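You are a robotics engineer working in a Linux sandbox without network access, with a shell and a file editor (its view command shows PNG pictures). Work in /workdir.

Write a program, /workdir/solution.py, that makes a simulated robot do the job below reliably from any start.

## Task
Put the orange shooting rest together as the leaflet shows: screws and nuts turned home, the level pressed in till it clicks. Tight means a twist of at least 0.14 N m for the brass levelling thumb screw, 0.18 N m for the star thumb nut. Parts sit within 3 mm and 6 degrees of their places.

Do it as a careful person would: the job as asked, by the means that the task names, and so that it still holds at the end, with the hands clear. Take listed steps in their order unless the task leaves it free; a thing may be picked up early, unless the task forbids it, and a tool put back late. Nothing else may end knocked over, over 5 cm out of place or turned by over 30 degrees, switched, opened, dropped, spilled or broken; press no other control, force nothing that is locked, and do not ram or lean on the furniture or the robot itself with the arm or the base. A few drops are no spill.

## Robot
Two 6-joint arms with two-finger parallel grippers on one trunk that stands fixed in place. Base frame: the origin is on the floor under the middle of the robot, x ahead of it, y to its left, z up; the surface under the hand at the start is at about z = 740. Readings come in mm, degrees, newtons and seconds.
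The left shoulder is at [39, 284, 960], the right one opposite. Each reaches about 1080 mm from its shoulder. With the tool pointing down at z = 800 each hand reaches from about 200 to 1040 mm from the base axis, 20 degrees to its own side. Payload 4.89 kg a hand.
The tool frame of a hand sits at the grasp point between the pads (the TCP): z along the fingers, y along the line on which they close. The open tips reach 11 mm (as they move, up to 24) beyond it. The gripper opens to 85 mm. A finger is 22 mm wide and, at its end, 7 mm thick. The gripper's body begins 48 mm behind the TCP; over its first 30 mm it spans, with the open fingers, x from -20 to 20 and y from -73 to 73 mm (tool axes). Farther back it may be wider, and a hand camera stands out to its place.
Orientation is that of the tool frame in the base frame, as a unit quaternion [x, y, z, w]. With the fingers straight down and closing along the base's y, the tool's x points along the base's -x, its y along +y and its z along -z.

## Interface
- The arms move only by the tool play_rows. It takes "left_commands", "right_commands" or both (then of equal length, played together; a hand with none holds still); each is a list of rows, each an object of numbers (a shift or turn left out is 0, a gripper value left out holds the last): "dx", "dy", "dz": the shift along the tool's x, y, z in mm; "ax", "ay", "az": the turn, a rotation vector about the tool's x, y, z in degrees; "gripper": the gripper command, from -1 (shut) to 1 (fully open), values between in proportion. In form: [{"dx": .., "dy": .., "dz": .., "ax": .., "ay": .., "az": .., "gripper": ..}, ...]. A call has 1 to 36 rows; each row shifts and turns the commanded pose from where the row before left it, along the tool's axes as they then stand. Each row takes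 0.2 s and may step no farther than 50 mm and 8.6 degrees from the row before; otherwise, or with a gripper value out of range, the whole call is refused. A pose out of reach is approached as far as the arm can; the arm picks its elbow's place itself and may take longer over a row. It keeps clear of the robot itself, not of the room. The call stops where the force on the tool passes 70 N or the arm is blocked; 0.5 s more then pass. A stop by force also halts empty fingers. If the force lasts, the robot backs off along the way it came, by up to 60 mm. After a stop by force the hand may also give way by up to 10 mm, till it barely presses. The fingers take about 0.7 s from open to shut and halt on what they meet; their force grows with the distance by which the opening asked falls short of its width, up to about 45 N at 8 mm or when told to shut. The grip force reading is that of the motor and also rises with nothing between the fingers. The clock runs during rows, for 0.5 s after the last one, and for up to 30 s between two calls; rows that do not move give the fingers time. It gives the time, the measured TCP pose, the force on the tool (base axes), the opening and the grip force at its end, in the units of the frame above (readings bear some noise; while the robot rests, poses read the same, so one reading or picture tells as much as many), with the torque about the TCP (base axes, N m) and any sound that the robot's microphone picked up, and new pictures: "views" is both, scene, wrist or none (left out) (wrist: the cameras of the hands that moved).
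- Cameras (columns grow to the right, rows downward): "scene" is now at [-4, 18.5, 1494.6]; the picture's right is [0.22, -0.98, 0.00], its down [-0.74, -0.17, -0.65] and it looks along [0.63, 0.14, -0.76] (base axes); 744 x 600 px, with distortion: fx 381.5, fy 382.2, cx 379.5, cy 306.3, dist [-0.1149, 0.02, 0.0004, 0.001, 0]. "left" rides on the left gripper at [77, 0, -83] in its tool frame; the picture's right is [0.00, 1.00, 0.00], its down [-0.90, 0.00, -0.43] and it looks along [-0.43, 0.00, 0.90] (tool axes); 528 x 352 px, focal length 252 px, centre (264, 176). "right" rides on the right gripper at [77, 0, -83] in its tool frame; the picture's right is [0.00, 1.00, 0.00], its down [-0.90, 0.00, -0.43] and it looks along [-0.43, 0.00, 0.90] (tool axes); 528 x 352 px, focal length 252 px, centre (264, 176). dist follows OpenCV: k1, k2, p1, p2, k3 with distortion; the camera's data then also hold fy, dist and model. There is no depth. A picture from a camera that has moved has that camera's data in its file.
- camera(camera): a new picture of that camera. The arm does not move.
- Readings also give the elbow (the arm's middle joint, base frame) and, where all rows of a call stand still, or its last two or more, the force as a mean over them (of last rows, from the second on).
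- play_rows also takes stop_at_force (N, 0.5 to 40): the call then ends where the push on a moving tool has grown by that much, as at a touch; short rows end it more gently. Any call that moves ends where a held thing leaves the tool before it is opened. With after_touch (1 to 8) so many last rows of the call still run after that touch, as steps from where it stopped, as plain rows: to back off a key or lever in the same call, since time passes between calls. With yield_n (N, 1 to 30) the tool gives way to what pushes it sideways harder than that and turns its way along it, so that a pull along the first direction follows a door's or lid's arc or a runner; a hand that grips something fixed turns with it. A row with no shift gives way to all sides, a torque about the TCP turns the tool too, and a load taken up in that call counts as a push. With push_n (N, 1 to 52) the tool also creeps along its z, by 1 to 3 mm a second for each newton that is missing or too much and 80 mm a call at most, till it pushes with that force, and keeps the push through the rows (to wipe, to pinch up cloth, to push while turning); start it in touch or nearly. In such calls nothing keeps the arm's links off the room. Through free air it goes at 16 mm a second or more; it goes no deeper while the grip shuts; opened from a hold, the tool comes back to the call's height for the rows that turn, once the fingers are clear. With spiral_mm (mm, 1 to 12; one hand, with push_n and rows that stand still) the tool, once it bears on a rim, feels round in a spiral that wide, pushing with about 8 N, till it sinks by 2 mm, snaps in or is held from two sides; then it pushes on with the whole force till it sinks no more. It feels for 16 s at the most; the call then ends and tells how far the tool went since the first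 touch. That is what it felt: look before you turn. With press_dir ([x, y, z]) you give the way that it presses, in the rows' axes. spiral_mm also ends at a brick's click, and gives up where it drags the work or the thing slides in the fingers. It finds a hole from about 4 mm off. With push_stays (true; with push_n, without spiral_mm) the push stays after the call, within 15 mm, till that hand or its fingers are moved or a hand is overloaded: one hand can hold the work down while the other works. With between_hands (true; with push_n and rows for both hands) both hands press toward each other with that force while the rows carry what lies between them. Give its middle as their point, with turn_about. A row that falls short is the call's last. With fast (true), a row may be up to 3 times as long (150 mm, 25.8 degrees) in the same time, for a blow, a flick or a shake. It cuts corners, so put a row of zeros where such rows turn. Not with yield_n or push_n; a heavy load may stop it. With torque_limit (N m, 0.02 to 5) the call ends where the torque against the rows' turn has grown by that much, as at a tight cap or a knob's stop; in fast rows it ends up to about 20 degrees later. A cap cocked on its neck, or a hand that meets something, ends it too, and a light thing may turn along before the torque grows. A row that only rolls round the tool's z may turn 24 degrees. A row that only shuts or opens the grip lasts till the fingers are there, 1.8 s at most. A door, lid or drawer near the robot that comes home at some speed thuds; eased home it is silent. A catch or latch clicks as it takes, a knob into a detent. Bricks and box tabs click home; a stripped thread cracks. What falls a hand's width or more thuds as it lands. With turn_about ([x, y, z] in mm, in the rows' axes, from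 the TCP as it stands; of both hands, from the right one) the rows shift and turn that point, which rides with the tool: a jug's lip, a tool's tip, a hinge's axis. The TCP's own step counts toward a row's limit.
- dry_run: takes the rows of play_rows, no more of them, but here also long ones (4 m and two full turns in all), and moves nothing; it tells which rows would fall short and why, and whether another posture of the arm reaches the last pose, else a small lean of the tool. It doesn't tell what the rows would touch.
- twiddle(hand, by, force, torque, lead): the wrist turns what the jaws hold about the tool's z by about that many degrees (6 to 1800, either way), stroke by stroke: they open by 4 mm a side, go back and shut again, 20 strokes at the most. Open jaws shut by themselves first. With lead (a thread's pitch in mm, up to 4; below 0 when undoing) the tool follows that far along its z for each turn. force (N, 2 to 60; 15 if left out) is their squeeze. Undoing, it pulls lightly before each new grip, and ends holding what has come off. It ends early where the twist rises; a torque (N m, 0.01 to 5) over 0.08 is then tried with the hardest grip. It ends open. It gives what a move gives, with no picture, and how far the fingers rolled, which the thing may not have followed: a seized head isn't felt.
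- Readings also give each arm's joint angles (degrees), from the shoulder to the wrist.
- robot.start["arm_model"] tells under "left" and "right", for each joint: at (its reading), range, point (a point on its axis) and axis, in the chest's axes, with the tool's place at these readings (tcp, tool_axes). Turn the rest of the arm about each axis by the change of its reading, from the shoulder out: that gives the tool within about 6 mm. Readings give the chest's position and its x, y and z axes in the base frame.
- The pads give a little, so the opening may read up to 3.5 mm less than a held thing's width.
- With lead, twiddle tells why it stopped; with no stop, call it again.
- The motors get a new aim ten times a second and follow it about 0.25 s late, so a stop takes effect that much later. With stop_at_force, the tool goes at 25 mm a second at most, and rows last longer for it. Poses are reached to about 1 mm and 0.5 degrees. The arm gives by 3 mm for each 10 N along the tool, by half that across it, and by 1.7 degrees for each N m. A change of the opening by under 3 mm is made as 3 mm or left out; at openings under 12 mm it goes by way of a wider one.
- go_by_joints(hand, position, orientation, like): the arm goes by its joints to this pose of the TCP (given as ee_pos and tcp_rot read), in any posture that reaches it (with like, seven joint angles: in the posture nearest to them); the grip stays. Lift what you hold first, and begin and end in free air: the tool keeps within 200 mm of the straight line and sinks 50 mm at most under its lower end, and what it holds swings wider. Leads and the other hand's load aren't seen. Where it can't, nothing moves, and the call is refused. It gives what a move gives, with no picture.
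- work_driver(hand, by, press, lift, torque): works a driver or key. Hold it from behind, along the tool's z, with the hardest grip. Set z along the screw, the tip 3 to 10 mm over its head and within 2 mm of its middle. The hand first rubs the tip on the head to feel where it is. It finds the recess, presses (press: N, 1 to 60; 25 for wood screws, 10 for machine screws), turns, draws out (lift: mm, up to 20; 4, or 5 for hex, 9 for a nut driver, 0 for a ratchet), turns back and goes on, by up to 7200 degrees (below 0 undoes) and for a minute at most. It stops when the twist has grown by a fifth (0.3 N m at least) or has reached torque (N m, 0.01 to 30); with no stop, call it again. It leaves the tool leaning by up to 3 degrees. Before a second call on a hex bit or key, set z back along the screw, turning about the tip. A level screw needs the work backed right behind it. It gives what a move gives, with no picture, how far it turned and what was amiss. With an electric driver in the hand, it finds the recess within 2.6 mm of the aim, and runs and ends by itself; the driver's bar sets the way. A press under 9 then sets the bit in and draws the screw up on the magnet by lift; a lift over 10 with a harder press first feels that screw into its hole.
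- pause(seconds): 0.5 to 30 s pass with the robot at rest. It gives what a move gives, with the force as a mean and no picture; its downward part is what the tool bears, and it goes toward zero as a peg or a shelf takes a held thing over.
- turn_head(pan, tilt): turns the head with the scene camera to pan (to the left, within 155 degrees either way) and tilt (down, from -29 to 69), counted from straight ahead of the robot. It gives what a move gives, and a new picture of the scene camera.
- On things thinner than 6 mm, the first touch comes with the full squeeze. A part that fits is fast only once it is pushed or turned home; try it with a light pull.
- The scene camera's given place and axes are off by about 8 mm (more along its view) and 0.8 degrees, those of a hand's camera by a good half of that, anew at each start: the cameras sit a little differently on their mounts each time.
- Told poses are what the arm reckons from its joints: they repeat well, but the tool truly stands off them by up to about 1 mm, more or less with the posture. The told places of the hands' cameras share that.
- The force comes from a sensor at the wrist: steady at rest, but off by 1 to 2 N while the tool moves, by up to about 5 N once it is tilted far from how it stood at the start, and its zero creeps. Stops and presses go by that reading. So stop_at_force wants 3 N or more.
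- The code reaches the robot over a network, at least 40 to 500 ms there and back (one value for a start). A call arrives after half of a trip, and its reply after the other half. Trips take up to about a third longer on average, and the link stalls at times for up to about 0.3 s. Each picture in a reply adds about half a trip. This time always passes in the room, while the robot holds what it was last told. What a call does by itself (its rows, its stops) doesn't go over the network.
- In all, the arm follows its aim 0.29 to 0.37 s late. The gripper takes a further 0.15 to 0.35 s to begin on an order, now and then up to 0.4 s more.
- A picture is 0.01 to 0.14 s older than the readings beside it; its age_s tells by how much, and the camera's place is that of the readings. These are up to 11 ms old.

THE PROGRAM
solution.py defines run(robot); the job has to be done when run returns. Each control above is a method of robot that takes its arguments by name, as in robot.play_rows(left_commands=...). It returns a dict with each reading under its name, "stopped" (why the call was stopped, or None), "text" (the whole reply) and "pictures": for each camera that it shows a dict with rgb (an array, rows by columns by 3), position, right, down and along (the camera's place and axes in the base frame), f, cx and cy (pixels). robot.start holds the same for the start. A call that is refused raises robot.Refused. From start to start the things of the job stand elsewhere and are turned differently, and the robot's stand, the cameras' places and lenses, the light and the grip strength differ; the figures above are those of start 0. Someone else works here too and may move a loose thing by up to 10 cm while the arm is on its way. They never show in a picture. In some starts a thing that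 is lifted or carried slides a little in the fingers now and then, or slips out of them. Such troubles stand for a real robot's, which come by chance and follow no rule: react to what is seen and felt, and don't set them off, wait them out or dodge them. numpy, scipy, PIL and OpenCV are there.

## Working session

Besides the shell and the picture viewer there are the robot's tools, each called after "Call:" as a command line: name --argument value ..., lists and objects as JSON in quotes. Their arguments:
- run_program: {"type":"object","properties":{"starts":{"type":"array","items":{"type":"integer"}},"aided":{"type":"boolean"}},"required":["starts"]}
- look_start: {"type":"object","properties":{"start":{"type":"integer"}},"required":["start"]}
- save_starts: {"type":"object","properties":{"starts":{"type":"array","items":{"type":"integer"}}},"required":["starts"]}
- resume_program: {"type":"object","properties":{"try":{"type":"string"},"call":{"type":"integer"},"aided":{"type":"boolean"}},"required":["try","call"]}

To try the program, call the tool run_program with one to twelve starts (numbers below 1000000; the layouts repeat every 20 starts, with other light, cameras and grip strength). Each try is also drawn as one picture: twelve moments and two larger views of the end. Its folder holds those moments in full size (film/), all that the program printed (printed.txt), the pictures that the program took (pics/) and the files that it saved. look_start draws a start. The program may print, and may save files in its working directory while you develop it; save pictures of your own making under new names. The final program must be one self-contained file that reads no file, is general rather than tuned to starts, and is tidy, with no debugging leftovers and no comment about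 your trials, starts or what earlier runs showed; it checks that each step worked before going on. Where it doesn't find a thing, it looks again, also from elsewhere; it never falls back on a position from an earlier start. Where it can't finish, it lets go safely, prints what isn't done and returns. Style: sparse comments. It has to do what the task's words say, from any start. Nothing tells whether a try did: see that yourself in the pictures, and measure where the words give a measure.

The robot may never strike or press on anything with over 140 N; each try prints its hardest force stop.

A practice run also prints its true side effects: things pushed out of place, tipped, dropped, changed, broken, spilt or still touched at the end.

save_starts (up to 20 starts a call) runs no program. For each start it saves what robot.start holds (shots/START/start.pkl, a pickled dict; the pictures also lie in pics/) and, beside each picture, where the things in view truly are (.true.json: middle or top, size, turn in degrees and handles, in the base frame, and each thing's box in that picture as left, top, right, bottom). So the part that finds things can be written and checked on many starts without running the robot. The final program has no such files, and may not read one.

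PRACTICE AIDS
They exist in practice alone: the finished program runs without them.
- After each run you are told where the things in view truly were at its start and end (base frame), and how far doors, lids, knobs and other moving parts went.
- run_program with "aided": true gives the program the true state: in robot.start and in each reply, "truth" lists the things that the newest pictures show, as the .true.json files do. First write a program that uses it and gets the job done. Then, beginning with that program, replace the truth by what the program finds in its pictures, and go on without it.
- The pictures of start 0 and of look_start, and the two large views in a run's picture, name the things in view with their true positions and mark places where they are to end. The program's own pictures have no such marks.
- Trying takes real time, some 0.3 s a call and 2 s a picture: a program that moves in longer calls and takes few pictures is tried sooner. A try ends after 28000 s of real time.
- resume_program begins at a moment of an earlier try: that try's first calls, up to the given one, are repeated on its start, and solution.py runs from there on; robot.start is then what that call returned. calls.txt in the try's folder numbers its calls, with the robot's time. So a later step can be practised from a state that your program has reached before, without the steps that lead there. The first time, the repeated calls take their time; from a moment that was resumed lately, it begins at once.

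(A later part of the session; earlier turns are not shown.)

```bash
cd /workdir && cat src/a_geom.py src/b_models.py
```

```text
"""Puts the shooting rest together, step by step as its leaflet shows.

Lengths are in mm, angles in degrees, poses are 4 x 4 matrices in the robot's base frame.
Parts are found by fitting solid models of them to pictures from the hand cameras.
"""
import copy
import functools
import itertools
import re

import cv2
import numpy as np
from numpy.lib.stride_tricks import sliding_window_view
from scipy import ndimage
from scipy.spatial.transform import Rotation

X, Y, Z = np.eye(3)


# ---------------------------------------------------------------- geometry

def norm(v):
    return np.linalg.norm(v, axis=-1)


def unit(v):
    v = np.asarray(v, float)
    return v / np.maximum(norm(v), 1e-9)[..., None]


def shift(x=0.0, y=0.0, z=0.0):
    T = np.eye(4)
    T[:3, 3] = x, y, z
    return T


def turn(axis, degrees=1.0):
    T = np.eye(4)
    T[:3, :3] = cv2.Rodrigues(np.radians(degrees) * np.asarray(axis, float))[0]
    return T


def inv(T):
    out = np.eye(4)
    out[:3, :3] = T[:3, :3].T
    out[:3, 3] = -T[:3, 3] @ T[:3, :3]
    return out


def apply(T, points):
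    return np.asarray(points, float) @ T[:3, :3].T + T[:3, 3]


def placed(T, point):
    out = T.copy()
    out[:3, 3] = point
    return out


def rotvec(T):
    return Rotation.from_matrix(T[:3, :3]).as_rotvec(degrees=True)


def angle(a, b):
    return np.degrees(np.arccos(np.clip(np.sum(unit(a) * unit(b), axis=-1), -1, 1)))


def swing(a, b):
    """The least rotation that takes direction a to direction b."""
    axis = np.cross(a, b)
    if norm(axis) < 1e-6:
        axis = np.cross(a, X if abs(unit(a)[0]) < 0.9 else Y)
    return turn(unit(axis), angle(a, b))


def circle(radius, x=0.0, y=0.0, sides=None):
    sides = sides or (16 if radius < 5.3 else 28)
    a = 2 * np.pi * np.arange(sides) / sides
    radius *= 2 / (1 + np.cos(np.pi / sides))
    return np.c_[x + radius * np.cos(a), y + radius * np.sin(a)]


def rectangle(x0, x1, y0, y1):
    return np.array([(x0, y0), (x1, y0), (x1, y1), (x0, y1)], float)


def level(outline, z):
    return np.c_[outline, np.full(len(outline), float(z))]


def spaced(a, b, step):
    n = int(norm(b - a) / step + 0.63) or 1
    return a + (b - a) * ((np.arange(n) + 0.5) / n)[:, None]


class Solid:
    """A convex piece between two outlines with matching corners."""

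    def __init__(self, low, high, tone):
        self.low, self.high, self.tone = np.asarray(low, float), np.asarray(high, float), tone
        self.corners = np.vstack([self.low, self.high])
        self.centre = self.corners.mean(0)
        self.radius = norm(self.corners - self.centre).max()
        self.least, self.most = self.corners.min(0), self.corners.max(0)
        next_low, next_high = np.roll(self.low, -1, 0), np.roll(self.high, -1, 0)
        sides = np.cross(next_high - self.low, self.high - next_low)
        caps = [np.cross(self.low, next_low).sum(0), np.cross(self.high, next_high).sum(0)]
        middles = np.vstack([(self.low + next_high) / 2, self.low.mean(0), self.high.mean(0)])
        normals = unit(np.vstack([sides, *caps]))
        self.normals = normals * np.sign(np.sum(normals * (middles - self.centre), 1))[:, None]
        self.offsets = np.sum(self.normals * middles, 1)

    def moved(self, T):
        return Solid(apply(T, self.low), apply(T, self.high), self.tone)

    def edges(self):
        n = len(self.low)
        for i in range(n):
            j = (i + 1) % n
            yield self.low[i], self.low[j], self.normals[i], self.normals[n]
            yield self.high[i], self.high[j], self.normals[i], self.normals[n + 1]
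            yield self.low[j], self.high[j], self.normals[i], self.normals[j]

    def skin(self, step):
        """Rows of point, normal and area, spread over the surface."""
        n, rows = len(self.low), []
        for i in range(n):
            j = (i + 1) % n
            a = spaced(self.low[i], self.low[j], step)
            b = self.high[i] + (self.high[j] - self.high[i]) * ((np.arange(len(a)) + 0.5) / len(a))[:, None]
            points = np.vstack([spaced(p, q, step) for p, q in zip(a, b)])
            area = norm(np.cross(self.high[j] - self.low[i], self.high[i] - self.low[j])) / 2
            rows.append(np.c_[points, np.tile([*self.normals[i], area / len(points)], (len(points), 1))])
        for outline, normal in ((self.low, self.normals[n]), (self.high, self.normals[n + 1])):
            u = unit(outline[1] - outline[0])
            v = np.cross(normal, u)
            us, vs = (outline - outline[0]) @ u, (outline - outline[0]) @ v
            grid = spaced(us.min() * u, us.max() * u, step)[:, None] + spaced(vs.min() * v, vs.max() * v, step)
            points = outline[0] + grid.reshape(-1, 3)
            area = np.ptp(us) * np.ptp(vs) / len(points)
            points = points[(points @ self.normals.T - self.offsets).max(1) < 0.01]
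            rows.append(np.c_[points, np.tile([*normal, area], (len(points), 1))])
        return np.vstack(rows)


def prism(outline, z0, z1, tone):
    return Solid(level(outline, z0), level(outline, z1), tone)


def box(x0, x1, y0, y1, z0, z1, tone):
    return prism(rectangle(x0, x1, y0, y1), z0, z1, tone)


def rod(radius, z0, z1, tone, x=0.0, y=0.0):
    return prism(circle(radius, x, y), z0, z1, tone)


def slab(outline, y0, y1, tone):
    """An outline in the x-z plane, drawn out along y."""
    return prism(np.asarray(outline, float), -y1, -y0, tone).moved(turn(X, 90))


class Mark:
    """The rim of a hole, or a patch of colour, on a face that looks up (or down)."""

    def __init__(self, outline, z, tone=None, up=1):
        self.points, self.normal, self.tone = level(outline, z), Z * up, tone

    def covers(self, points):
        sides = np.cross(np.roll(self.points, -1, 0) - self.points, Z)
        inside = (points @ sides.T - np.sum(sides * self.points, 1)).max(1) < 0
        return inside & (abs(points[:, 2] - self.points[0, 2]) < 0.05)


class Shape:
    """A union of solids, with samples of its edges and of its surface."""

    def __init__(self, solids, marks=(), step=2.5):
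        self.solids, self.marks, self.step = solids, marks, step
        self.normals = np.vstack([s.normals for s in solids]).astype(np.float32)
        self.offsets = np.concatenate([s.offsets for s in solids]).astype(np.float32)
        self.firsts = np.cumsum([0] + [len(s.offsets) for s in solids[:-1]])
        self.corners = np.vstack([s.corners for s in solids])
        self.centre = np.average([s.centre for s in solids], 0, [np.prod(s.most - s.least) for s in solids])
        self.radius = norm(self.corners - self.centre).max()

    def distance(self, points):
        """Signed distance to the surface; it reads short beside corners."""
        beyond = self.normals @ points.T.astype(np.float32) - self.offsets[:, None]
        return np.min([part.max(0) for part in np.split(beyond, self.firsts[1:])], axis=0)

    def hides(self, points, eye):
        room = self.offsets[:, None] - 0.2 - self.normals @ points.T.astype(np.float32)
        rate = self.normals @ (eye - points).T.astype(np.float32)
        rate[abs(rate) < 1e-6] = 1e-6
        at = room / rate
        enter = np.maximum.reduceat(np.where(rate < 0, at, 0), self.firsts)
        leave = np.minimum.reduceat(np.where(rate > 0, at, 1), self.firsts)
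        return (leave > np.maximum(enter, 0)).any(0)

    def edges(self):
        """Rows of point, tangent, the normals of both faces, length and sharpness."""
        lines = [edge for s in self.solids for edge in s.edges()]
        count = len(lines)
        for m in self.marks:
            lines += [(a, b, m.normal, m.normal) for a, b in zip(m.points, np.roll(m.points, -1, 0))]
        rows = []
        for i, (a, b, n1, n2) in enumerate(lines):
            points = spaced(a, b, self.step)
            rest = [*unit(b - a), *n1, *n2, norm(b - a) / len(points), i >= count or n1 @ n2 < 0.82]
            rows.append(np.c_[points, np.tile(rest, (len(points), 1))])
        rows = np.vstack(rows)
        p, n1, n2 = rows[:, :3], rows[:, 6:9], rows[:, 9:12]
        past1, past2, outside = (self.distance(p + 0.3 * d) < 0 for d in (n1 - n2, n2 - n1, n1 + n2))
        crease = outside & (past1 ^ past2) & (self.distance(p) > -0.1)
        free = ~outside & ~past1 & ~past2
        return rows[crease | free | (norm(n1 - n2) < 1e-6) & ~outside]

    def skin(self):
        """Rows of point, normal and area, and the tone at each."""
        rows = [s.skin(self.step * 1.3) for s in self.solids]
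        tones = np.concatenate([np.full(len(r), s.tone, object) for r, s in zip(rows, self.solids)])
        rows = np.vstack(rows)
        for m in self.marks:
            tones[m.covers(rows[:, :3])] = m.tone
        keep = self.distance(rows[:, :3] + 0.3 * rows[:, 3:6]) > 0
        return rows[keep], tones[keep]

    def edges_from(self, eye):
        rows = self.edges
        ray = eye - rows[:, :3]
        front1, front2 = np.sum(ray * rows[:, 6:9], 1) > 0, np.sum(ray * rows[:, 9:12], 1) > 0
        rows = rows[(front1 ^ front2) | front1 & (rows[:, 13] > 0)]
        return rows[~self.hides(rows[:, :3], eye)]


def moved(solids, T):
    return [s.moved(T) for s in solids]


def clearance(points, solids, within):
    """Distance of each point from the solids, counted up to `within`."""
    flat = points.reshape(-1, 3).T
    out = np.full(flat.shape[1], float(within))
    least, most = flat.min(1) - within, flat.max(1) + within
    for s in solids:
        if (s.least < most).all() and (s.most > least).all():
            near = np.nonzero(flat[2] < s.most[2] + within)[0]
            for k in (0, 1):
                near = near[abs(flat[k, near] - (s.least[k] + s.most[k]) / 2) < (s.most[k] - s.least[k]) / 2 + within]
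            out[near] = np.minimum(out[near], (s.normals @ flat[:, near] - s.offsets[:, None]).max(0))
    return out.reshape(points.shape[:-1])


def carried(poses, points):
    """The points at each of the poses."""
    return points @ poses[:, :3, :3].transpose(0, 2, 1) + poses[:, None, :3, 3]


# ---------------------------------------------------------------- the hand

CAMERA = shift(77, 0, -83) @ turn(Y, -25.5) @ turn(Z, 90)
DOWN = turn(Y, 180)
OPEN = 85.0


def tip_reach(gap):
    """How far the finger tips reach beyond the TCP."""
    return np.sqrt(57.5 ** 2 - (gap / 2 - 5.7) ** 2) - 33


def link(a, b, half):
    along = unit(np.subtract(b, a)) * half
    across = np.array([-along[1], along[0]])
    return [a - 0.7 * along - across, b + 0.7 * along - across, b + 0.7 * along + across, a - 0.7 * along + across]


@functools.cache
def hand_model(gap):
    """The solids of the fingers and of the rest of the hand, in the tool frame."""
    tip, y = tip_reach(gap), gap / 2
    pivot = np.array([y + 7.5, tip - 44.5])
    knuckle = pivot + (18, -6.5)
    crank = np.arctan2(pivot[1] + 77.5, pivot[0] - 13.2) - 0.99
    elbow = np.array([30.6 + 31.7 * np.cos(crank), -83.5 + 31.7 * np.sin(crank)])

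    def pair(outline, half):
        return [slab([(k * a, b) for a, b in outline], -half, half, 'black').moved(turn(Z, 90)) for k in (1, -1)]

    fingers = pair(rectangle(y, y + 7.5, tip - 37.5, tip), 11)
    fingers += pair([(y + 7, tip - 3), (y + 12, tip - 3), (y + 14, tip - 20), (y + 14, tip - 40), (y + 7, tip - 40)], 8)
    body = pair(link(np.array([13.2, -77.5]), pivot, 6), 19.5) + pair(link(pivot, knuckle, 6), 13.5)
    body += pair(link(knuckle, elbow, 6), 13.5) + pair(link(np.array([30.6, -83.5]), elbow, 6), 9)
    body += [Solid(level(rectangle(-16, 16, -42, 42), -80), level(rectangle(-16, 16, -20, 20), -48), 'black'),
             box(-16, 16, -42, 42, -98, -80, 'black'), box(-55, -20, -17, 17, -122, -83, 'black'),
             box(-16, 16, -16, 16, -28, 0, 'black').moved(CAMERA), rod(39, -190, -96, 'black')]
    return fingers, body


@functools.cache
def hand_points(gap):
    """Surface samples of the hand, and the room that each one needs."""
    fingers, body = hand_model(gap)
    fine = np.vstack([Shape(fingers, step=5).skin[0][:, :3], Shape(fingers, step=4).edges[:, :3],
                      fingers[0].corners, fingers[1].corners])
    coarse = np.vstack([s.skin(14)[::1 if len(s.low) < 9 else 2, :3] for s in body] + [s.corners for s in body])
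    return np.vstack([fine, coarse]), np.r_[np.zeros(len(fine)), np.full(len(coarse), 4.0)]


# ---------------------------------------------------------------- the bench, in the frame of the tripod base

TABLE = -12.0
FEET = [(125 * np.cos(a), 125 * np.sin(a)) for a in np.radians([60, -60, 180])]
FOOT_TOP, LEVEL_X, LEVEL_TOP, HUB_TOP, POST_TOP = 26.0, -75.0, 43.5, 56.0, 72.0
RACK_HOLES, RACK_TOP = [(-145, 265), (-145, 327.5), (-145, 390)], 34.0
# Where a part stands in its holder and how deep, and in which of its rests it can be laid down.
STANDS = {'ring': [(-45, 215, 10, 5)], 'wheel': [(-35, 345, 8, 6)], 'pin': [(85, 345, 5.5, 18)],
          'column': [(75, 220, 3.5, 50.5)], 'washer': [(-80, -385, 12, 5), (-135, -385, 12, 5)],
          'screw': [(x, y, 4, 30) for x, y in RACK_HOLES]}
LAYS = {'screw': [1], 'level': [0, 1], 'wheel': [0], 'column': [0, 1], 'cradle': [0], 'jaw': [0, 1], 'nut': [0, 1],
        'bag': [0, 1], 'pin': [1]}

TRIPOD = Shape(
    [rod(29.8, 3, HUB_TOP, 'orange'), rod(16.7, HUB_TOP, POST_TOP, 'steel'), rod(11.4, 28, LEVEL_TOP, 'orange', LEVEL_X)]
    + [rod(15.8, 0, FOOT_TOP, 'orange', x, y) for x, y in FEET]
    + [slab([(20, 3), (117, 3), (117, 20.5), (20, 41.5)], -11.5, 11.5, 'orange').moved(turn(Z, a)) for a in (60, -60, 180)],
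    [Mark(rectangle(-9.2, 9.2, -9.2, 9.2), POST_TOP), Mark(circle(5.3, LEVEL_X), LEVEL_TOP)]
    + [Mark(circle(4.3, x, y), FOOT_TOP) for x, y in FEET], step=3.5)
HOLDERS = Shape(
    [box(-159.8, -130.2, 245.2, 409.8, 0, RACK_TOP, 'wood'), box(-133.8, -116.2, 151.2, 168.8, 0, 12, 'wood'),
     box(57.2, 92.8, 202.2, 237.8, 0, 54, 'wood'), box(73.2, 96.8, 333.2, 356.8, 0, 23.5, 'wood')]
    + [box(-2.3, 45.3, y - 6, y + 6, 0, 35, 'wood') for y in (-260, -380)]
    + [rod(2.6, 0, 11, 'wood', -135, y) for y in (-70, 70)],
    [Mark(circle(4.4, x, y), RACK_TOP) for x, y in RACK_HOLES]
    + [Mark(circle(5.4, -125, 160), 12), Mark(rectangle(65.3, 84.7, 210.3, 229.7), 54)], step=3.5)
POSTS = ([rod(21, 0, 10, 'wood', -45, 215), rod(16, 10, 15, 'wood', -45, 215),
          rod(21, 0, 8, 'wood', -35, 345), rod(16, 8, 14, 'wood', -35, 345)]
         + [rod(r, 0, top, 'wood', x, -385) for x in (-80, -135) for r, top in ((5.8, 12), (3, 17))])
BOARD = box(-178, 128, -428, 428, TABLE, -0.5, 'wood')
MAT = box(-177, 127, -427, 427, -1, 0, 'board')
TOP = box(-440, 370, -490, 1400, TABLE - 60, TABLE, 'wood')
SURROUNDINGS = [slab([(140, TABLE), (340, TABLE), (290, 260), (273, 260), (140, 0)], -217, 217, None),
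                box(-180, 130, 438, 1400, TABLE, 2, None), box(-110, 130, 505, 1400, TABLE, 110, None),
                box(15, 55, 452, 505, TABLE, 135, None), box(70, 125, 480, 505, TABLE, 100, None),
                slab([(135, TABLE), (340, TABLE), (290, 260), (268, 260), (135, 0)], 580, 1400, None),
                box(385, 500, -2000, 2000, -750, 1500, None)]


# ---------------------------------------------------------------- the parts

def spins(count):
    return [turn(Z, 360 * k / count) for k in range(count)]


class Grip:
    """The tool's pose in a part's frame when the pads close on `width` at `point`.

    They close along `across`; the fingers lean by `lean` from the part's -z, reach `depth` past the point
    and stand `aside` from it.
    """

    def __init__(self, point, across, width, depth, lean, aside, flip, cost):
        self.width, self.lean, self.cost, self.point = width, lean, cost, np.array(point, float)
        self.opening, self.axial = min(round(width) + 13, 85), lean == 0 and point[2] > 20
        self.flat = lean == 0 and 0 < point[2] - depth < 2.1
        self.pose = (shift(*point) @ turn(Z, across - 90) @ DOWN @ turn(Y, lean)
                     @ shift(aside, 0, depth - tip_reach(width)) @ turn(Z, flip))


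def grips(point, across, width, depth, leans=range(-165, 181, 15), cost=0.0, asides=(0,)):
    return [Grip(point, across, width, depth, lean, aside, flip, cost + abs(aside) / 4)
            for lean in leans for aside in asides for flip in (0, 180) if lean or not aside]


def end_grips(height, width, depth, cost):
    """Grips that close along the part's axis."""
    found = grips((0, 0, 0), 90, width, depth, [0], cost)
    for grip in found:
        grip.pose, grip.point = shift(z=height) @ turn(X, 90) @ grip.pose, height * Z
    return found


class Kind:
    """A sort of part: its shape, its symmetry, how it can lie and how it can be held."""

    def __init__(self, name, solids, marks, symmetry, rests, holds, wobble=28):
        self.name, self.symmetry, self.holds = name, np.array(symmetry), holds
        self.shape = Shape(solids, marks, step=2.0 if Shape(solids).radius < 40 else 3.0)
        self.rough = Shape(solids, marks, step=max(3.0, self.shape.radius / 9))
        self.rests, self.wobble = rests, wobble
        self.spins = self.symmetry[:1] if name == 'wheel' else self.symmetry

    def grips(self):
        """The holds in which the open hand can come in without touching the part."""
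        def clear(grip):
            points, needs = hand_points(grip.opening)
            way = np.array([grip.pose @ shift(z=-back) for back in (0, 8, 20, 35)])
            return (clearance(carried(way, points), self.shape.solids, 8) - needs / 2).min() > 0.3
        return [grip for grip in self.holds if clear(grip)]

    def points(self):
        return np.vstack([self.rough.edges[:, :3], self.rough.skin[0][:, :3]])

    def nearest(self, place, pose):
        """The place, spun by the part's symmetry to lie nearest to the pose."""
        if len(self.symmetry) == 24:
            return placed(swing(pose[:3, 2], place[:3, 2]) @ pose, place[:3, 3])
        return max(place @ self.symmetry, key=lambda T: np.sum(T[:3, :3] * pose[:3, :3]))

    def misfit(self, pose, place):
        """How far, in mm and degrees, a pose is from a place."""
        place = self.nearest(place, pose)
        return norm(apply(pose, self.shape.centre) - apply(place, self.shape.centre)), norm(rotvec(inv(place) @ pose))


def make_kinds():
    upright, flipped, side = np.eye(4), turn(Y, 180), turn(Y, 90)
    half = range(0, 181, 15)
    star = np.array([(r * np.cos(a), r * np.sin(a)) for k in range(5) for d, r in ((-7, 13.8), (0, 14.4), (7, 13.8))
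                     for a in [np.radians(72 * k + d)]])
    spoke = moved([rod(4, 22, 38, 'steel'), rod(6.7, 38, 53.8, 'black')], shift(z=7) @ turn(Y, 90))
    ear = [(21.2, 34.5), (44.2, 34.5), (44.2, 50), (41, 54.5), (32, 54.5), (27, 51)]
    kinds = [
        Kind('base', TRIPOD.solids, TRIPOD.marks, spins(1), [upright], []),
        Kind('holders', HOLDERS.solids, HOLDERS.marks, spins(1), [upright], []),
        Kind('screw', [rod(3.8, 0.5, 30, 'steel'), rod(7.6, 30, 35.7, 'brass'), rod(14.45, 35.7, 46.5, 'brass')], [],
             spins(24), [upright, turn(Y, 72), side, flipped], grips((0, 0, 41), 90, 30, 6, half, asides=(0, 5))
             + end_grips(23.5, 46.5, 5, 2) + end_grips(41, 11, -8.5, 3)),
        Kind('level', [rod(5, 0, 8, 'black'), rod(10.9, 8, 19.2, 'black')], [Mark(circle(9.1), 19.2, 'green')],
             spins(24), [upright, side, turn(Y, 55), flipped], grips((0, 0, 13.5), 90, 22, 4, half, asides=(0, -6, 6))
             + grips((0, 0, 11), 90, 22, 2.5, half[6:], 1, (0, -6, 6)) + end_grips(9.6, 19.4, 4, 2)),
        Kind('ring', [rod(26.7, 0, 4, 'brass')], [Mark(circle(17.8), 4), Mark(circle(17.8), 0, up=-1)],
             spins(24), [upright], grips((0, 0, 2), 90, 54, 4, half[:4]) + grips((0, 0, 2), 90, 54, 0, [0], 5)),
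        Kind('wheel', [rod(25.8, 0, 14, 'steel')] + [s for a in (-90, 30, 150) for s in moved(spoke, turn(Z, a))],
             [Mark(circle(17.8), 14), Mark(circle(17.8), 0, up=-1)], spins(3), [upright],
             [g for a in (0, 120, 240) for g in grips(apply(turn(Z, a), (0, -5, 7)), a, 52, 4.5, range(-30, 31, 15))]),
        Kind('column', [box(-8.7, 8.7, -8.7, 8.7, 0, 93.7, 'steel'), rod(21.8, 50.5, 56.2, 'black')], [],
             spins(4), [upright, turn(Y, 77), turn(Y, 77) @ turn(Z, 45), turn(Y, 109), flipped],
             grips((0, 0, 80), 90, 17.6, 9, half) + grips((0, 0, 18), 90, 17.6, 7, half, 1)
             + grips((0, 0, 53), 90, 44, 6, half, 2)),
        Kind('cradle', [rod(17.7, 0, 30.3, 'black'), box(-28.4, 28.4, -85.6, 85.6, 30.3, 38, 'black'),
                        box(26.3, 28.4, -85.6, 85.6, 38, 41.6, 'black'), box(-28.4, -26.3, -85.6, 85.6, 38, 41.6, 'black'),
                        box(20, 75.8, -7.8, 7.8, 30.3, 34, 'black'), rod(7.7, 30.3, 55.8, 'black', 75.8)]
             + [rod(2.7, 38, 58, 'steel', 0, y) for y in (-68, 68)], [Mark(circle(4.3, 75.8), 55.8)],
             spins(1), [upright, flipped, turn(Y, -90)],
             [g for y, cost in ((23, 0), (-23, 0), (40, 1), (-40, 1)) for g in grips((0, y, 36), 0, 57, 8, cost=cost)]),
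        Kind('jaw', [box(-17, 21.5, -24.8, 24.8, 0, 3.4, 'steel'), box(18.2, 21.5, -24.8, 24.8, 3.4, 27.8, 'steel')],
             [Mark(circle(3.2), 3.4, 'hole'), Mark(circle(3.2), 0, 'hole', -1)],
             spins(1), [upright, side, turn(X, 90), turn(X, -90), turn(Y, -147)],
             grips((19.85, 0, 22), 0, 3.4, 5, range(-60, 61, 15)) + grips((19.85, 0, 18), 90, 50, 8, cost=1)
             + grips((-8, 0, 1.7), 90, 50, 3, cost=2)),
        Kind('washer', [rod(9.8, 0, 3, 'white')], [Mark(circle(3.5), 3), Mark(circle(3.5), 0, up=-1)],
             spins(24), [upright], grips((0, 0, 1.5), 90, 20, 3.5, half[:5], asides=(0, -6, 6))
             + grips((0, 0, 1.5), 90, 20, -0.5, [0], 5), 42),
        Kind('nut', [rod(7.1, 0, 21, 'black'), prism(star, 21, 33, 'black')], [],
             spins(5), [upright, turn(Y, -90), turn(Y, -72), flipped],
             grips((0, 0, 27), 0, 28, 3.5, half[:1]) + grips((0, 0, 27), 90, 28, 3, cost=1)
             + grips((0, 0, 9), 90, 14.4, 3, cost=2) + end_grips(16.5, 33, 4, 2)),
        Kind('bag', [box(-44.2, 44.2, -24.4, 24.4, 0, 34.5, 'leather')]
             + [slab([(k * x, z) for x, z in ear], -24.4, 24.4, 'leather') for k in (1, -1)], [],
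             spins(2), [upright, turn(X, 90), side, flipped],
             grips((0, 0, 22), 90, 50, 7), 14),
        Kind('pin', [rod(3.9, 0, 62, 'steel'), rod(5.9, 18, 20.5, 'steel'), rod(8.8, 62, 80.2, 'red'),
                     Solid(level(circle(8.8), 80.2), level(circle(6), 83.3), 'red')], [],
             spins(24), [upright, turn(Y, 85), flipped], grips((0, 0, 72), 90, 18, 7, half)),
    ]
    return {k.name: k for k in kinds}


KINDS = make_kinds()


class Part:
    def __init__(self, name, fast=False):
        self.kind, self.name, self.fast = KINDS[name], name, fast
        self.pose, self.solids, self.views, self.riders = None, [], [], []

    def put(self, pose):
        """Sets the pose; whatever sits on the part goes along."""
        for rider in self.riders:
            rider.put(pose @ inv(self.pose) @ rider.pose)
        if pose is not None and len(self.kind.symmetry) == 24:
            across = np.cross(Z, pose[:3, 2]) if abs(pose[2, 2]) < 0.99 else Y
            pose = pose @ turn(Z, np.degrees(np.arctan2(-across @ pose[:3, 0], across @ pose[:3, 1])))
        self.pose, self.views = pose, []
        self.solids = [] if pose is None else moved(self.kind.shape.solids, pose)

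    @property
    def centre(self):
        return apply(self.pose, self.kind.shape.centre)

    @property
    def load(self):
        return [part for rider in self.riders for part in (rider, *rider.load)]


class World:
    """Where the bench and the parts are believed to be."""

    def __init__(self):
        names = 'screw screw screw level ring wheel column cradle jaw jaw washer washer nut nut bag pin'
        self.base, self.holders = Part('base', True), Part('holders', True)
        self.parts = [self.base, self.holders] + [Part(name) for name in names.split()]
        self.bench, self.fixed, self.unseen = None, [], []

    def set_bench(self, pose):
        self.bench, self.fixed = pose, moved([TOP, BOARD, MAT] + POSTS + SURROUNDINGS, pose)
        self.base.put(pose)
        self.holders.put(pose)

    def named(self, name):
        return [part for part in self.parts if part.name == name]

    def solids(self, without=()):
        return self.fixed + self.unseen + [s for p in self.parts if p not in without for s in p.solids]

    def floor(self, points):
        """The height of the board or table under each point."""
        local = apply(inv(self.bench), points)
        on_board = (local[..., :2] > BOARD.least[:2]).all(-1) & (local[..., :2] < BOARD.most[:2]).all(-1)
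        return self.bench[2, 3] + np.where(on_board, 0, TABLE)
```

```bash
cd /workdir && cat src/c_vision.py
```

```text
# ---------------------------------------------------------------- pictures

# Mean and spread of log red/green, log blue/green and log brightness, counted from the board's grey.
GREY = ((0, 0, 0.02), (0.02, 0.02, 0.14))
TONES = {
    'board': [GREY, ((0, 0, -0.35), (0.025, 0.03, 0.22))],
    'wood': [((0.24, -0.35, -0.15), (0.03, 0.05, 0.2)), ((0.25, -0.36, -0.55), (0.04, 0.06, 0.3))],
    'orange': [((0.77, -0.54, -0.88), (0.1, 0.17, 0.35))],
    'brass': [((0.3, -1.0, -0.5), (0.1, 0.25, 0.4)), ((0.15, -0.65, 0.3), (0.1, 0.25, 0.3))],
    'steel': [((0, 0.02, -0.3), (0.025, 0.03, 0.4)), ((0.1, -0.12, -0.7), (0.08, 0.13, 0.35)), GREY],
    'black': [((0, 0.02, -1.2), (0.03, 0.04, 0.3)), ((0.2, -0.3, -1.6), (0.13, 0.25, 0.45))],
    'leather': [((0.4, -0.4, -0.89), (0.05, 0.09, 0.28))],
    'white': [((0.02, -0.04, 0.1), (0.02, 0.03, 0.22)), GREY],
    'green': [((-0.18, -1.2, 0.2), (0.05, 0.4, 0.22))],
    'red': [((1.03, -0.07, -1.07), (0.15, 0.07, 0.22))],
    'hole': [((0.08, -0.06, -1.1), (0.1, 0.12, 0.6))],
    None: [((0.15, -0.2, -0.3), (0.2, 0.3, 0.6))],
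}
AREA = 0.12
# What gives a part away from afar: its tones, their height over the table, and the weight of stray edges.
SIGNS = {'ring': (['brass'], [3], 0), 'wheel': (['black', 'steel'], [8], 1), 'pin': (['red'], [9], 0),
         'washer': (['white'], [3], 0.5), 'cradle': (['black'], [20, 38], 0), 'bag': (['leather'], [35], 0),
         'column': (['black'], [22, 54], 0.3), 'screw': (['brass'], [15, 45], 0), 'nut': (['black'], [12, 27], 0),
         'level': (['green', 'black'], [14], 0), 'jaw': (['steel'], [8], 1.5)}


def pose_of(picture):
    u, _, vt = np.linalg.svd(np.c_[picture['right'], picture['down'], picture['along']])
    T = shift(*picture['position'])
    T[:3, :3] = u @ vt
    return T


def sample(image, uv):
    uv = uv.astype(np.float32)
    return cv2.remap(image, uv[..., 0], uv[..., 1], cv2.INTER_LINEAR, borderMode=cv2.BORDER_REPLICATE)


class View:
    """A picture from a hand camera, and what the known things lead one to expect in it."""

    def __init__(self, picture, arm):
        self.arm, self.tool, self.gap, self.told = arm, arm.pose, arm.gap, pose_of(picture)
        self.focal, self.middle = picture['f'], np.array([picture['cx'], picture['cy']])
        self.image = cv2.GaussianBlur(np.sqrt(picture['rgb'].astype(np.float32) / 255 + 0.01), (0, 0), 0.7)
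        self.size = np.array(self.image.shape[1::-1])
        self.likelihoods = {}
        self.place()

    def place(self):
        self.pose = shift(*self.arm.bias) @ self.told @ self.arm.mount
        self.eye, self.back = self.pose[:3, 3], inv(self.pose)

    def afresh(self):
        """Forgets what was worked out with an earlier calibration."""
        self.__dict__.pop('colour', None)
        self.likelihoods = {}
        return self

    def project(self, points):
        local = apply(self.back, points)
        depth = np.maximum(local[..., 2], 1)
        return local[..., :2] / depth[..., None] * self.focal + self.middle, depth

    def render(self, solids):
        """The depth and the number of the nearest solid at each pixel."""
        u, v = ((np.arange(0.5, n, 2, dtype=np.float32) - c) / self.focal for n, c in zip(self.size, self.middle))
        depth, index = np.full((len(v), len(u)), 3000, np.float32), np.full((len(v), len(u)), -1, np.int16)
        for i, s in enumerate(solids):
            uv, z = self.project(s.corners)
            least, most = (uv.min(0), uv.max(0) + 2) if z.min() > 1 else ((0, 0), self.size)
            (u0, v0), (u1, v1) = np.clip([least, most], 0, self.size).astype(int) // 2
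            if z.max() > 1 and u0 < u1 and v0 < v1:
                n = (s.normals @ self.pose[:3, :3]).astype(np.float32)[..., None, None]
                rate = n[:, 0] * u[u0:u1] + (n[:, 1] * v[v0:v1, None] + n[:, 2] + 1e-7)
                room = (s.offsets - s.normals @ self.eye).astype(np.float32)
                if room.min() < 0:
                    near = rate / np.where(abs(room) < 1e-3, 1e-3, room)[:, None, None]
                    enter = near[room < 0].min(0)
                    hit = (enter > near[room >= 0].max(0)) & (enter * depth[v0:v1, u0:u1] > 1)
                    depth[v0:v1, u0:u1][hit], index[v0:v1, u0:u1][hit] = 1 / enter[hit], i
        return [a.repeat(2, 0).repeat(2, 1) for a in (depth, index)]

    def expect(self, solids, margin=3):
        """Takes the solids as the background against which a thing is looked for."""
        self.place()
        fingers, body = hand_model(round(self.gap))
        hand = cv2.erode(self.render(moved(fingers + body[:-3], self.tool))[0], np.ones((2 * margin + 1,) * 2))
        depth, index = self.render(solids)
        self.depth = np.minimum(depth, hand)
        self.depth[:3], self.depth[-3:], self.depth[:, :3], self.depth[:, -3:] = 0, 0, 0, 0
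        self.behind = np.array([s.tone for s in solids] + ['black', None], object)
        self.index = np.where(hand < depth, len(solids), index).astype(np.int16)
        self.maps = {}
        return self

    def colour(self):
        """Log red/green, log blue/green and log brightness, counted from the board's grey."""
        logs = 2 * np.log(self.image) - self.arm.grey
        return np.dstack([logs[..., 0] - logs[..., 1], logs[..., 2] - logs[..., 1], logs[..., 1]]).astype(np.float32)

    def grain(self):
        """The strength of edges, times the cosine and sine of twice their direction."""
        dx, dy = (cv2.Sobel(self.image, -1, k, 1 - k, scale=0.125) for k in (1, 0))
        xx, xy, yy = (np.sum(a * b, -1) for a, b in ((dx, dx), (dx, dy), (dy, dy)))
        return np.dstack([xx - yy, 2 * xy]) / (xx + yy + 0.02 ** 2)[..., None]

    def likelihood(self, tone):
        if tone not in self.likelihoods:
            total = 0.03
            for mean, spread in np.float32(TONES[tone]):
                d = cv2.transform(cv2.transform(self.colour, np.c_[np.eye(3), -mean] / spread[:, None]) ** 2, np.ones((1, 3)))
                total = total + cv2.pow(1 + d / 6, -4.5) / np.float32(14 * spread.prod() * len(TONES[tone]))
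            self.likelihoods[tone] = total
        return self.likelihoods[tone]

    def evidence(self, tone):
        """For each pixel, from -1 to 1: how much more it looks like this tone than like the background."""
        if not self.maps:
            self.maps[None] = np.max([self.likelihood(t) * cv2.dilate(np.uint8(self.behind == t)[self.index], np.ones((4, 4)))
                                      for t in set(self.behind)], 0)
        if tone not in self.maps:
            evidence = np.tanh(np.log(self.likelihood(tone) / self.maps[None]) / 3)
            self.maps[tone] = np.minimum(evidence, np.float32(np.where(self.behind == None, 0.25, 1))[self.index])
        return self.maps[tone]

    def sees(self, points):
        uv, depth = self.project(points)
        u, v = np.moveaxis(np.clip(uv + 0.5, 0, self.size - 1).astype(int), -1, 0)
        return depth < self.depth[v, u] + 4

    def outline(self, shape, pose):
        """The edge samples in sight: point, pixel, normal, length in pixels and whether on the silhouette."""
        eye = apply(inv(pose), self.eye)
        rows = shape.edges_from(eye)
        points = apply(pose, rows[:, :3])
        uv = self.project(points)[0]
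        along = (self.project(apply(pose, rows[:, :3] + 0.1 * rows[:, 3:6]))[0] - uv) * 10
        ray = eye - rows[:, :3]
        rim = np.sum(ray * rows[:, 6:9], 1) * np.sum(ray * rows[:, 9:12], 1) < 0
        return points, uv, unit(along)[:, ::-1] * (-1, 1), norm(along) * rows[:, 12], rim

    def match(self, uv, normal, reach):
        """The offset and strength of the best edge within reach along each normal."""
        steps = np.arange(-reach - 1, reach + 1.01, 0.5)
        line = uv[:, None] + normal[:, None] * steps[:, None]
        side = normal[:, None, ::-1] * (-1, 1)
        left, right = sample(self.image, line - side), sample(self.image, line + side)
        profile = (left + right + sample(self.image, line)) / 3
        slope = norm(profile[:, 2:] - profile[:, :-2])
        a, b, c = slope[:, :-2], slope[:, 1:-1], slope[:, 2:]
        strength = b ** 2 / (b ** 2 + 0.022 ** 2 + 0.5 * norm(left - right)[:, 2:-2] ** 2) * ((b > a) & (b >= c))
        best = np.argmax(strength * b ** 0.25 * np.exp(-1.45 * (steps[2:-2] / reach) ** 2), 1)
        a, b, c, strength = (k[np.arange(len(uv)), best] for k in (a, b, c, strength))
        return steps[2:-2][best] + 0.25 * (a - c) / np.minimum(a - 2 * b + c, -1e-6) * (strength > 0), strength

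    def residuals(self, shape, pose, reach):
        """For each edge sample: its point, the pixels it moves per mm, its offset and its weight."""
        points, uv, normal, length, _ = self.outline(shape, pose)
        seen = self.sees(points)
        if not seen.any():
            return np.zeros((0, 3)), np.zeros((0, 3)), np.zeros(0), np.zeros(0)
        points, uv, normal, length = points[seen], uv[seen], normal[seen], length[seen]
        offset, strength = self.match(uv, normal, reach)
        depth = (points - self.eye) @ self.pose[:3, 2]
        rate = np.c_[normal * self.focal, -np.sum(normal * (uv - self.middle), 1)] / depth[:, None]
        return points, rate @ self.pose[:3, :3].T, offset, strength * np.minimum(length / 4, 1)

    def surface(self, shape, pose):
        """The surface samples that face the camera: point, pixel, area in pixels and tone."""
        rows, tones = shape.skin
        eye = apply(inv(pose), self.eye)
        facing = np.sum(unit(eye - rows[:, :3]) * rows[:, 3:6], 1)
        keep = np.nonzero((facing > 0.15) & (tones != None))[0]
        keep = keep[~shape.hides(rows[keep, :3], eye)]
        points = apply(pose, rows[keep, :3])
        uv, depth = self.project(points)
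        return points, uv, rows[keep, 6] * facing[keep] * (self.focal / depth) ** 2, tones[keep]

    def support(self, shape, pose):
        """The evidence for the shape at this pose, and the most that there could be in sight."""
        points, uv, normal, length, rim = self.outline(shape, pose)
        length = length * self.sees(points)
        if length.sum() < 5:
            return 0.0, 0.0
        offset, strength = self.match(uv, normal, 2)
        doubt = np.where(rim, 0.35, 0.2)
        found, most = length @ (strength * np.exp(-offset ** 2 / 2) - doubt), length @ (1 - doubt)
        points, uv, area, tones = self.surface(shape, pose)
        area = area * self.sees(points) * AREA * norm(apply(pose, shape.centre) - self.eye) / self.focal
        for tone in set(tones):
            evidence = sample(self.evidence(tone), uv[None, tones == tone])[0]
            found, most = found + area[tones == tone] @ evidence, most + area[tones == tone] @ abs(evidence)
        mask = np.zeros(self.depth.shape, np.uint8)
        for solid in shape.solids:
            cv2.fillConvexPoly(mask, cv2.convexHull(np.int32(self.project(apply(pose, solid.corners))[0] + 0.5)), 1)
        around = cv2.dilate(mask, np.ones((11, 11))) > cv2.dilate(mask, np.ones((5, 5)))
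        spill = np.max([self.evidence(t)[around] for t in set(tones)] + [np.zeros(around.sum())], 0) ** 2
        return found - 0.3 * spill.sum(), most


def twist_rows(points, rate, frame):
    """How each edge sample moves when its body is shifted along, and turned about, the frame's axes."""
    return np.c_[rate @ frame[:3, :3], np.radians(np.cross(points - frame[:3, 3], rate)) @ frame[:3, :3]]


def stepped(frame, x):
    return frame @ shift(*x[:3]) @ turn(x[3:6])


def solve(rows, offset, weight, reach, spread, drift):
    """A robust least-squares step, with a prior that pulls back what has drifted."""
    step, prior = np.zeros(len(spread)), 0.5 / np.asarray(spread, float) ** 2
    for _ in range(6):
        w = weight / (1 + ((offset - rows @ step) / (0.3 * reach)) ** 2)
        step = np.linalg.solve(rows.T @ (rows * w[:, None]) + np.diag(prior), rows.T @ (w * offset) - prior * drift)
    return step


def refine(shape, pose, views, spread=(5, 5, 5, 8, 8, 8), frame=None, reaches=(5, 4, 3, 2, 2), riders=()):
    """Fits the shape's edges to the pictures; `spread` is how freely it may shift and turn in the frame."""
    frame = shift(*apply(pose, shape.centre)) if frame is None else frame
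    local, x = inv(frame) @ pose, np.zeros(6)
    bodies = [(shape, np.eye(4))] + [(part.kind.shape, inv(pose) @ part.pose) for part in riders]
    for reach in reaches:
        samples = [view.residuals(body, pose @ T, reach) for view in views for body, T in bodies]
        points, rate, offset, weight = map(np.concatenate, zip(*samples))
        x += solve(twist_rows(points, rate, placed(frame, apply(frame, x[:3]))), offset, weight, reach, spread, x)
        pose = stepped(frame, x) @ local
    return pose


def calibrate(arms, views, bench):
    """Fits the cameras' mounts, the arms' offsets and the bench's pose to pictures from many sides."""
    spread = [20, 20, 5, 0.01, 0.01, 3] + [3, 3, 5, 0.5, 0.5, 0.5, 0.3, 0.3, 0.3] * 2
    x = np.zeros(len(spread))
    for reach in (14, 12, 10, 7, 5, 4, 3, 2, 2, 2):
        blocks = []
        for view, shape in itertools.product(views, (TRIPOD, HOLDERS)):
            view.place()
            points, rate, offset, weight = view.residuals(shape, stepped(bench, x), reach)
            own = np.c_[-twist_rows(points, rate, view.pose), -rate]
            rows = np.hstack([twist_rows(points, rate, stepped(bench, x))] + [own * (arm is view.arm) for arm in arms])
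            blocks.append((rows, offset, weight * 60 / (60 + weight.sum())))
        x += solve(*map(np.concatenate, zip(*blocks)), reach, spread, x)
        for arm, own in zip(arms, x[6:].reshape(2, 9)):
            arm.mount, arm.bias = stepped(np.eye(4), own), own[6:].copy()
    return stepped(bench, x)


def support(shape, pose, views):
    found, most = np.sum([v.support(shape, pose) for v in views], 0)
    return found, found / max(most, 60)


def sweep(shape, poses, offsets, views, cell):
    """The rough evidence for the shape at each pose, shifted by each offset."""
    centre = apply(poses[0], shape.centre)
    scores = np.zeros((len(poses), len(offsets)), np.float32)
    for view in views:
        middle, depth = view.project(centre)
        pixels = cell * view.focal / depth
        moves = np.rint((view.project(centre + offsets)[0] - middle) / pixels).astype(int)
        reach = abs(moves).max()
        if depth < 60 or reach > 80:
            continue
        half = int(1.6 * shape.radius / cell) + reach + 3
        grid = middle + pixels * np.moveaxis(np.mgrid[-half:half + 1, -half:half + 1], 0, -1)[..., ::-1]
        free = (view.depth > depth - 0.6 * shape.radius).astype(np.float32)
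        tones = list(set(shape.skin[1]) - {None})
        layers = [view.grain[..., 0], view.grain[..., 1], 1] + [view.evidence(t) for t in tones]
        layers = [sample(cv2.GaussianBlur(free * a, (0, 0), 0.6 * pixels), grid) for a in layers]
        windows = sliding_window_view(np.array(layers), (2 * reach + 1,) * 2, (1, 2))
        for i, pose in enumerate(poses):
            _, edge_uv, n, length, rim = view.outline(shape, pose)
            _, uv, area, tone = view.surface(shape, pose)
            length = length * np.where(rim, 1, 0.6) * max(1, pixels / 2)
            weights = np.r_[length * (n[:, 0] ** 2 - n[:, 1] ** 2), length * 2 * n[:, 0] * n[:, 1], -0.1 * length,
                            area * AREA * depth / view.focal]
            layer = np.r_[np.repeat([0, 1, 2], len(n)), [3 + tones.index(t) for t in tone]].astype(int)
            at = np.rint((np.vstack([edge_uv] * 3 + [uv]) - middle) / pixels).astype(int) + half - reach
            u, v = np.clip(at, 0, windows.shape[1] - 1).T
            plane = np.tensordot(weights.astype(np.float32), windows[layer, v, u], 1)
            scores[i] += plane[moves[:, 1] + reach, moves[:, 0] + reach]
    return scores


def best_fit(shape, poses, views, **options):
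    """Refines each pose; gives the best one, its evidence and its quality."""
    fitted = [refine(shape, pose, views, **options) for pose in poses]
    return max(((pose, *support(shape, pose, views)) for pose in fitted), key=lambda fit: fit[1])


def leaders(poses, offsets, scores, count):
    return [shift(*offsets[scores[i].argmax()]) @ poses[i] for i in np.argsort(-scores.max(1))[:count]]


@functools.cache
def attitudes(kind, wobbling):
    """The ways in which a part may lie, spaced closely enough for a sweep."""
    step = 15 if kind.shape.radius < 60 else 10
    tilts = [np.eye(4)]
    for tilt in range(14, kind.wobble + 7, 14) if wobbling else ():
        tilts += [turn((np.cos(a), np.sin(a), 0), tilt) for a in np.radians(range(0, 360, 60 if tilt < 20 else 45))]
    found = np.zeros((0, 4, 4))
    for rest in kind.rests:
        for tilt, yaw in itertools.product(tilts if rest is kind.rests[0] else tilts[:1], range(-60, 300, step)):
            T = turn(Z, yaw) @ tilt @ rest
            if np.einsum('aij,bij->ab', found, T @ kind.symmetry).max(initial=0) < 2 + 2 * np.cos(np.radians(0.6 * step)):
                found = np.concatenate([found, [T]])
    return found


def recognise(kind, views, centre, span, world, thorough=True):
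    """Looks for a part that lies in any way near a point."""
    shape = kind.rough
    cell = max(2.0, shape.radius / 16, min(norm(v.eye - centre) for v in views) / 140)
    poses = np.array([shift(*centre) @ T @ shift(*-shape.centre) for T in attitudes(kind, thorough)])
    steps = np.arange(-round(span / cell), round(span / cell) + 1) * cell
    low = world.bench[2, 3] + TABLE - centre[2]
    heights = np.arange(max(low + 1, -45), max(low + shape.radius + 32, 14), cell)
    offsets = np.array(list(itertools.product(steps, steps, heights)))
    scores = sweep(shape, poses, offsets, views, cell)
    corners = carried(poses, shape.corners[::1 + len(shape.corners) // 60])
    floor = np.array([(corners[..., 2] - world.floor(corners + (x, y, 0))).min(1) for x in steps for y in steps])
    hover = (floor.T[:, :, None] + heights).reshape(len(poses), -1)
    scores -= abs(scores).max() * (np.clip(-hover / cell - 1.5, 0, 3) * 0.1 + np.clip(hover / cell - 1.5, 0, 3) * 0.03)
    pose = best_fit(kind.shape, leaders(poses, offsets, scores, 6), views)[0]
    middle = shift(*apply(pose, shape.centre))
    nudges = [np.eye(4)] + [turn(axis, a) for axis in (X, Y, Z) for a in (-7, 7) if thorough]
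    poses = np.array([middle @ T @ inv(middle) @ pose for T in nudges])
    offsets = np.array(list(itertools.product((-cell, 0, cell), repeat=3)))
    return best_fit(kind.shape, [pose] + leaders(poses, offsets, sweep(shape, poses, offsets, views, cell), 3), views)


def candidates(kind, views, world, count, near=None):
    """The likeliest places on the table for a part of this kind."""
    step, (tones, heights, edges) = 4, SIGNS[kind.name]
    grid = apply(world.bench, np.moveaxis(np.mgrid[-420:200:step, -490:560:step, :len(heights)], 0, -1))
    grid[..., 2] = world.floor(grid) + heights
    total, weight = 0, 0.2
    for view in views:
        plain = np.uint8([t in ('board', 'wood') for t in view.behind])[view.index]
        plain = cv2.erode(plain * (cv2.morphologyEx(view.index, cv2.MORPH_GRADIENT, np.ones((3, 3))) == 0), np.ones((3, 3)))
        novel = np.max([view.evidence(t) for t in tones], 0).clip(0) + edges * plain * norm(view.grain) ** 2
        uv, depth = view.project(grid)
        seen = view.sees(grid) * (300 / np.maximum(depth, 200)) ** 2
        total = total + seen * np.sqrt(0.05 + sample(novel, uv.reshape(len(uv), -1, 2)).reshape(seen.shape))
        weight = weight + seen
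    heat = ndimage.gaussian_filter((total / weight) ** 2, np.array([1, 1, 0]) * min(kind.shape.radius / 3.5, 20) / step)
    peaks = (heat == ndimage.maximum_filter(heat, 5)) & (True if near is None else norm((grid - near)[..., :2]) < 170)
    return grid[peaks][np.argsort(-heat[peaks])[:count]]


def showing(views, point, count):
    """The views that show a point best, from different sides."""
    around = point + 12 * np.array([Z, X + Z, Z - X, Y + Z, Z - Y])
    worth = {v: v.sees(around).mean() ** 2 / norm(v.eye - point) for v in views}
    chosen = []
    for _ in range(count):
        apart = {v: min([angle(v.eye - point, c.eye - point) for c in chosen] + [30]) for v in views}
        best = max(views, key=lambda v: worth[v] * apart[v])
        if worth[best] * apart[best] > 0.005:
            chosen.append(best)
    return chosen


def spot_tripod(picture):
    """The rough pose of the bench in a scene picture, and how well its orange tripod matches."""
    step, top = 4, 752
    grid = np.mgrid[300:1200:step, -600:600:step, top + 25:top + 26].transpose(1, 2, 3, 0)[:, :, 0]
    local = apply(inv(pose_of(picture)), grid)
    lens = np.array([[picture['f'], 0, picture['cx']], [0, picture.get('fy', picture['f']), picture['cy']], [0, 0, 1]])
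    uv = cv2.projectPoints(local.reshape(-1, 3), np.zeros(3), np.zeros(3), lens, np.array(picture.get('dist', [0.0] * 5)))[0]
    logs = np.log(cv2.GaussianBlur(picture['rgb'].astype(np.float32), (0, 0), 0.8) + 8)
    red = logs[..., 0] - logs[..., 1]
    orange = sample(np.clip((red - np.median(red) - 0.3) / 0.2, 0, 1), uv.reshape(*grid.shape[:2], 2))
    plan, found = np.mgrid[-160:161:step, -160:161:step, 18:19].reshape(3, -1).T, []
    for yaw in range(-60, 60, 3):
        pattern = np.float32(TRIPOD.distance(apply(turn(Z, -yaw), plan)) < 2).reshape(81, 81)
        match = cv2.filter2D(orange, -1, (pattern * 1.3 - 0.3) / pattern.sum())
        found.append((placed(turn(Z, yaw), (*grid.reshape(-1, 3)[match.argmax(), :2], top)), match.max()))
    return max(found, key=lambda f: f[1])
```

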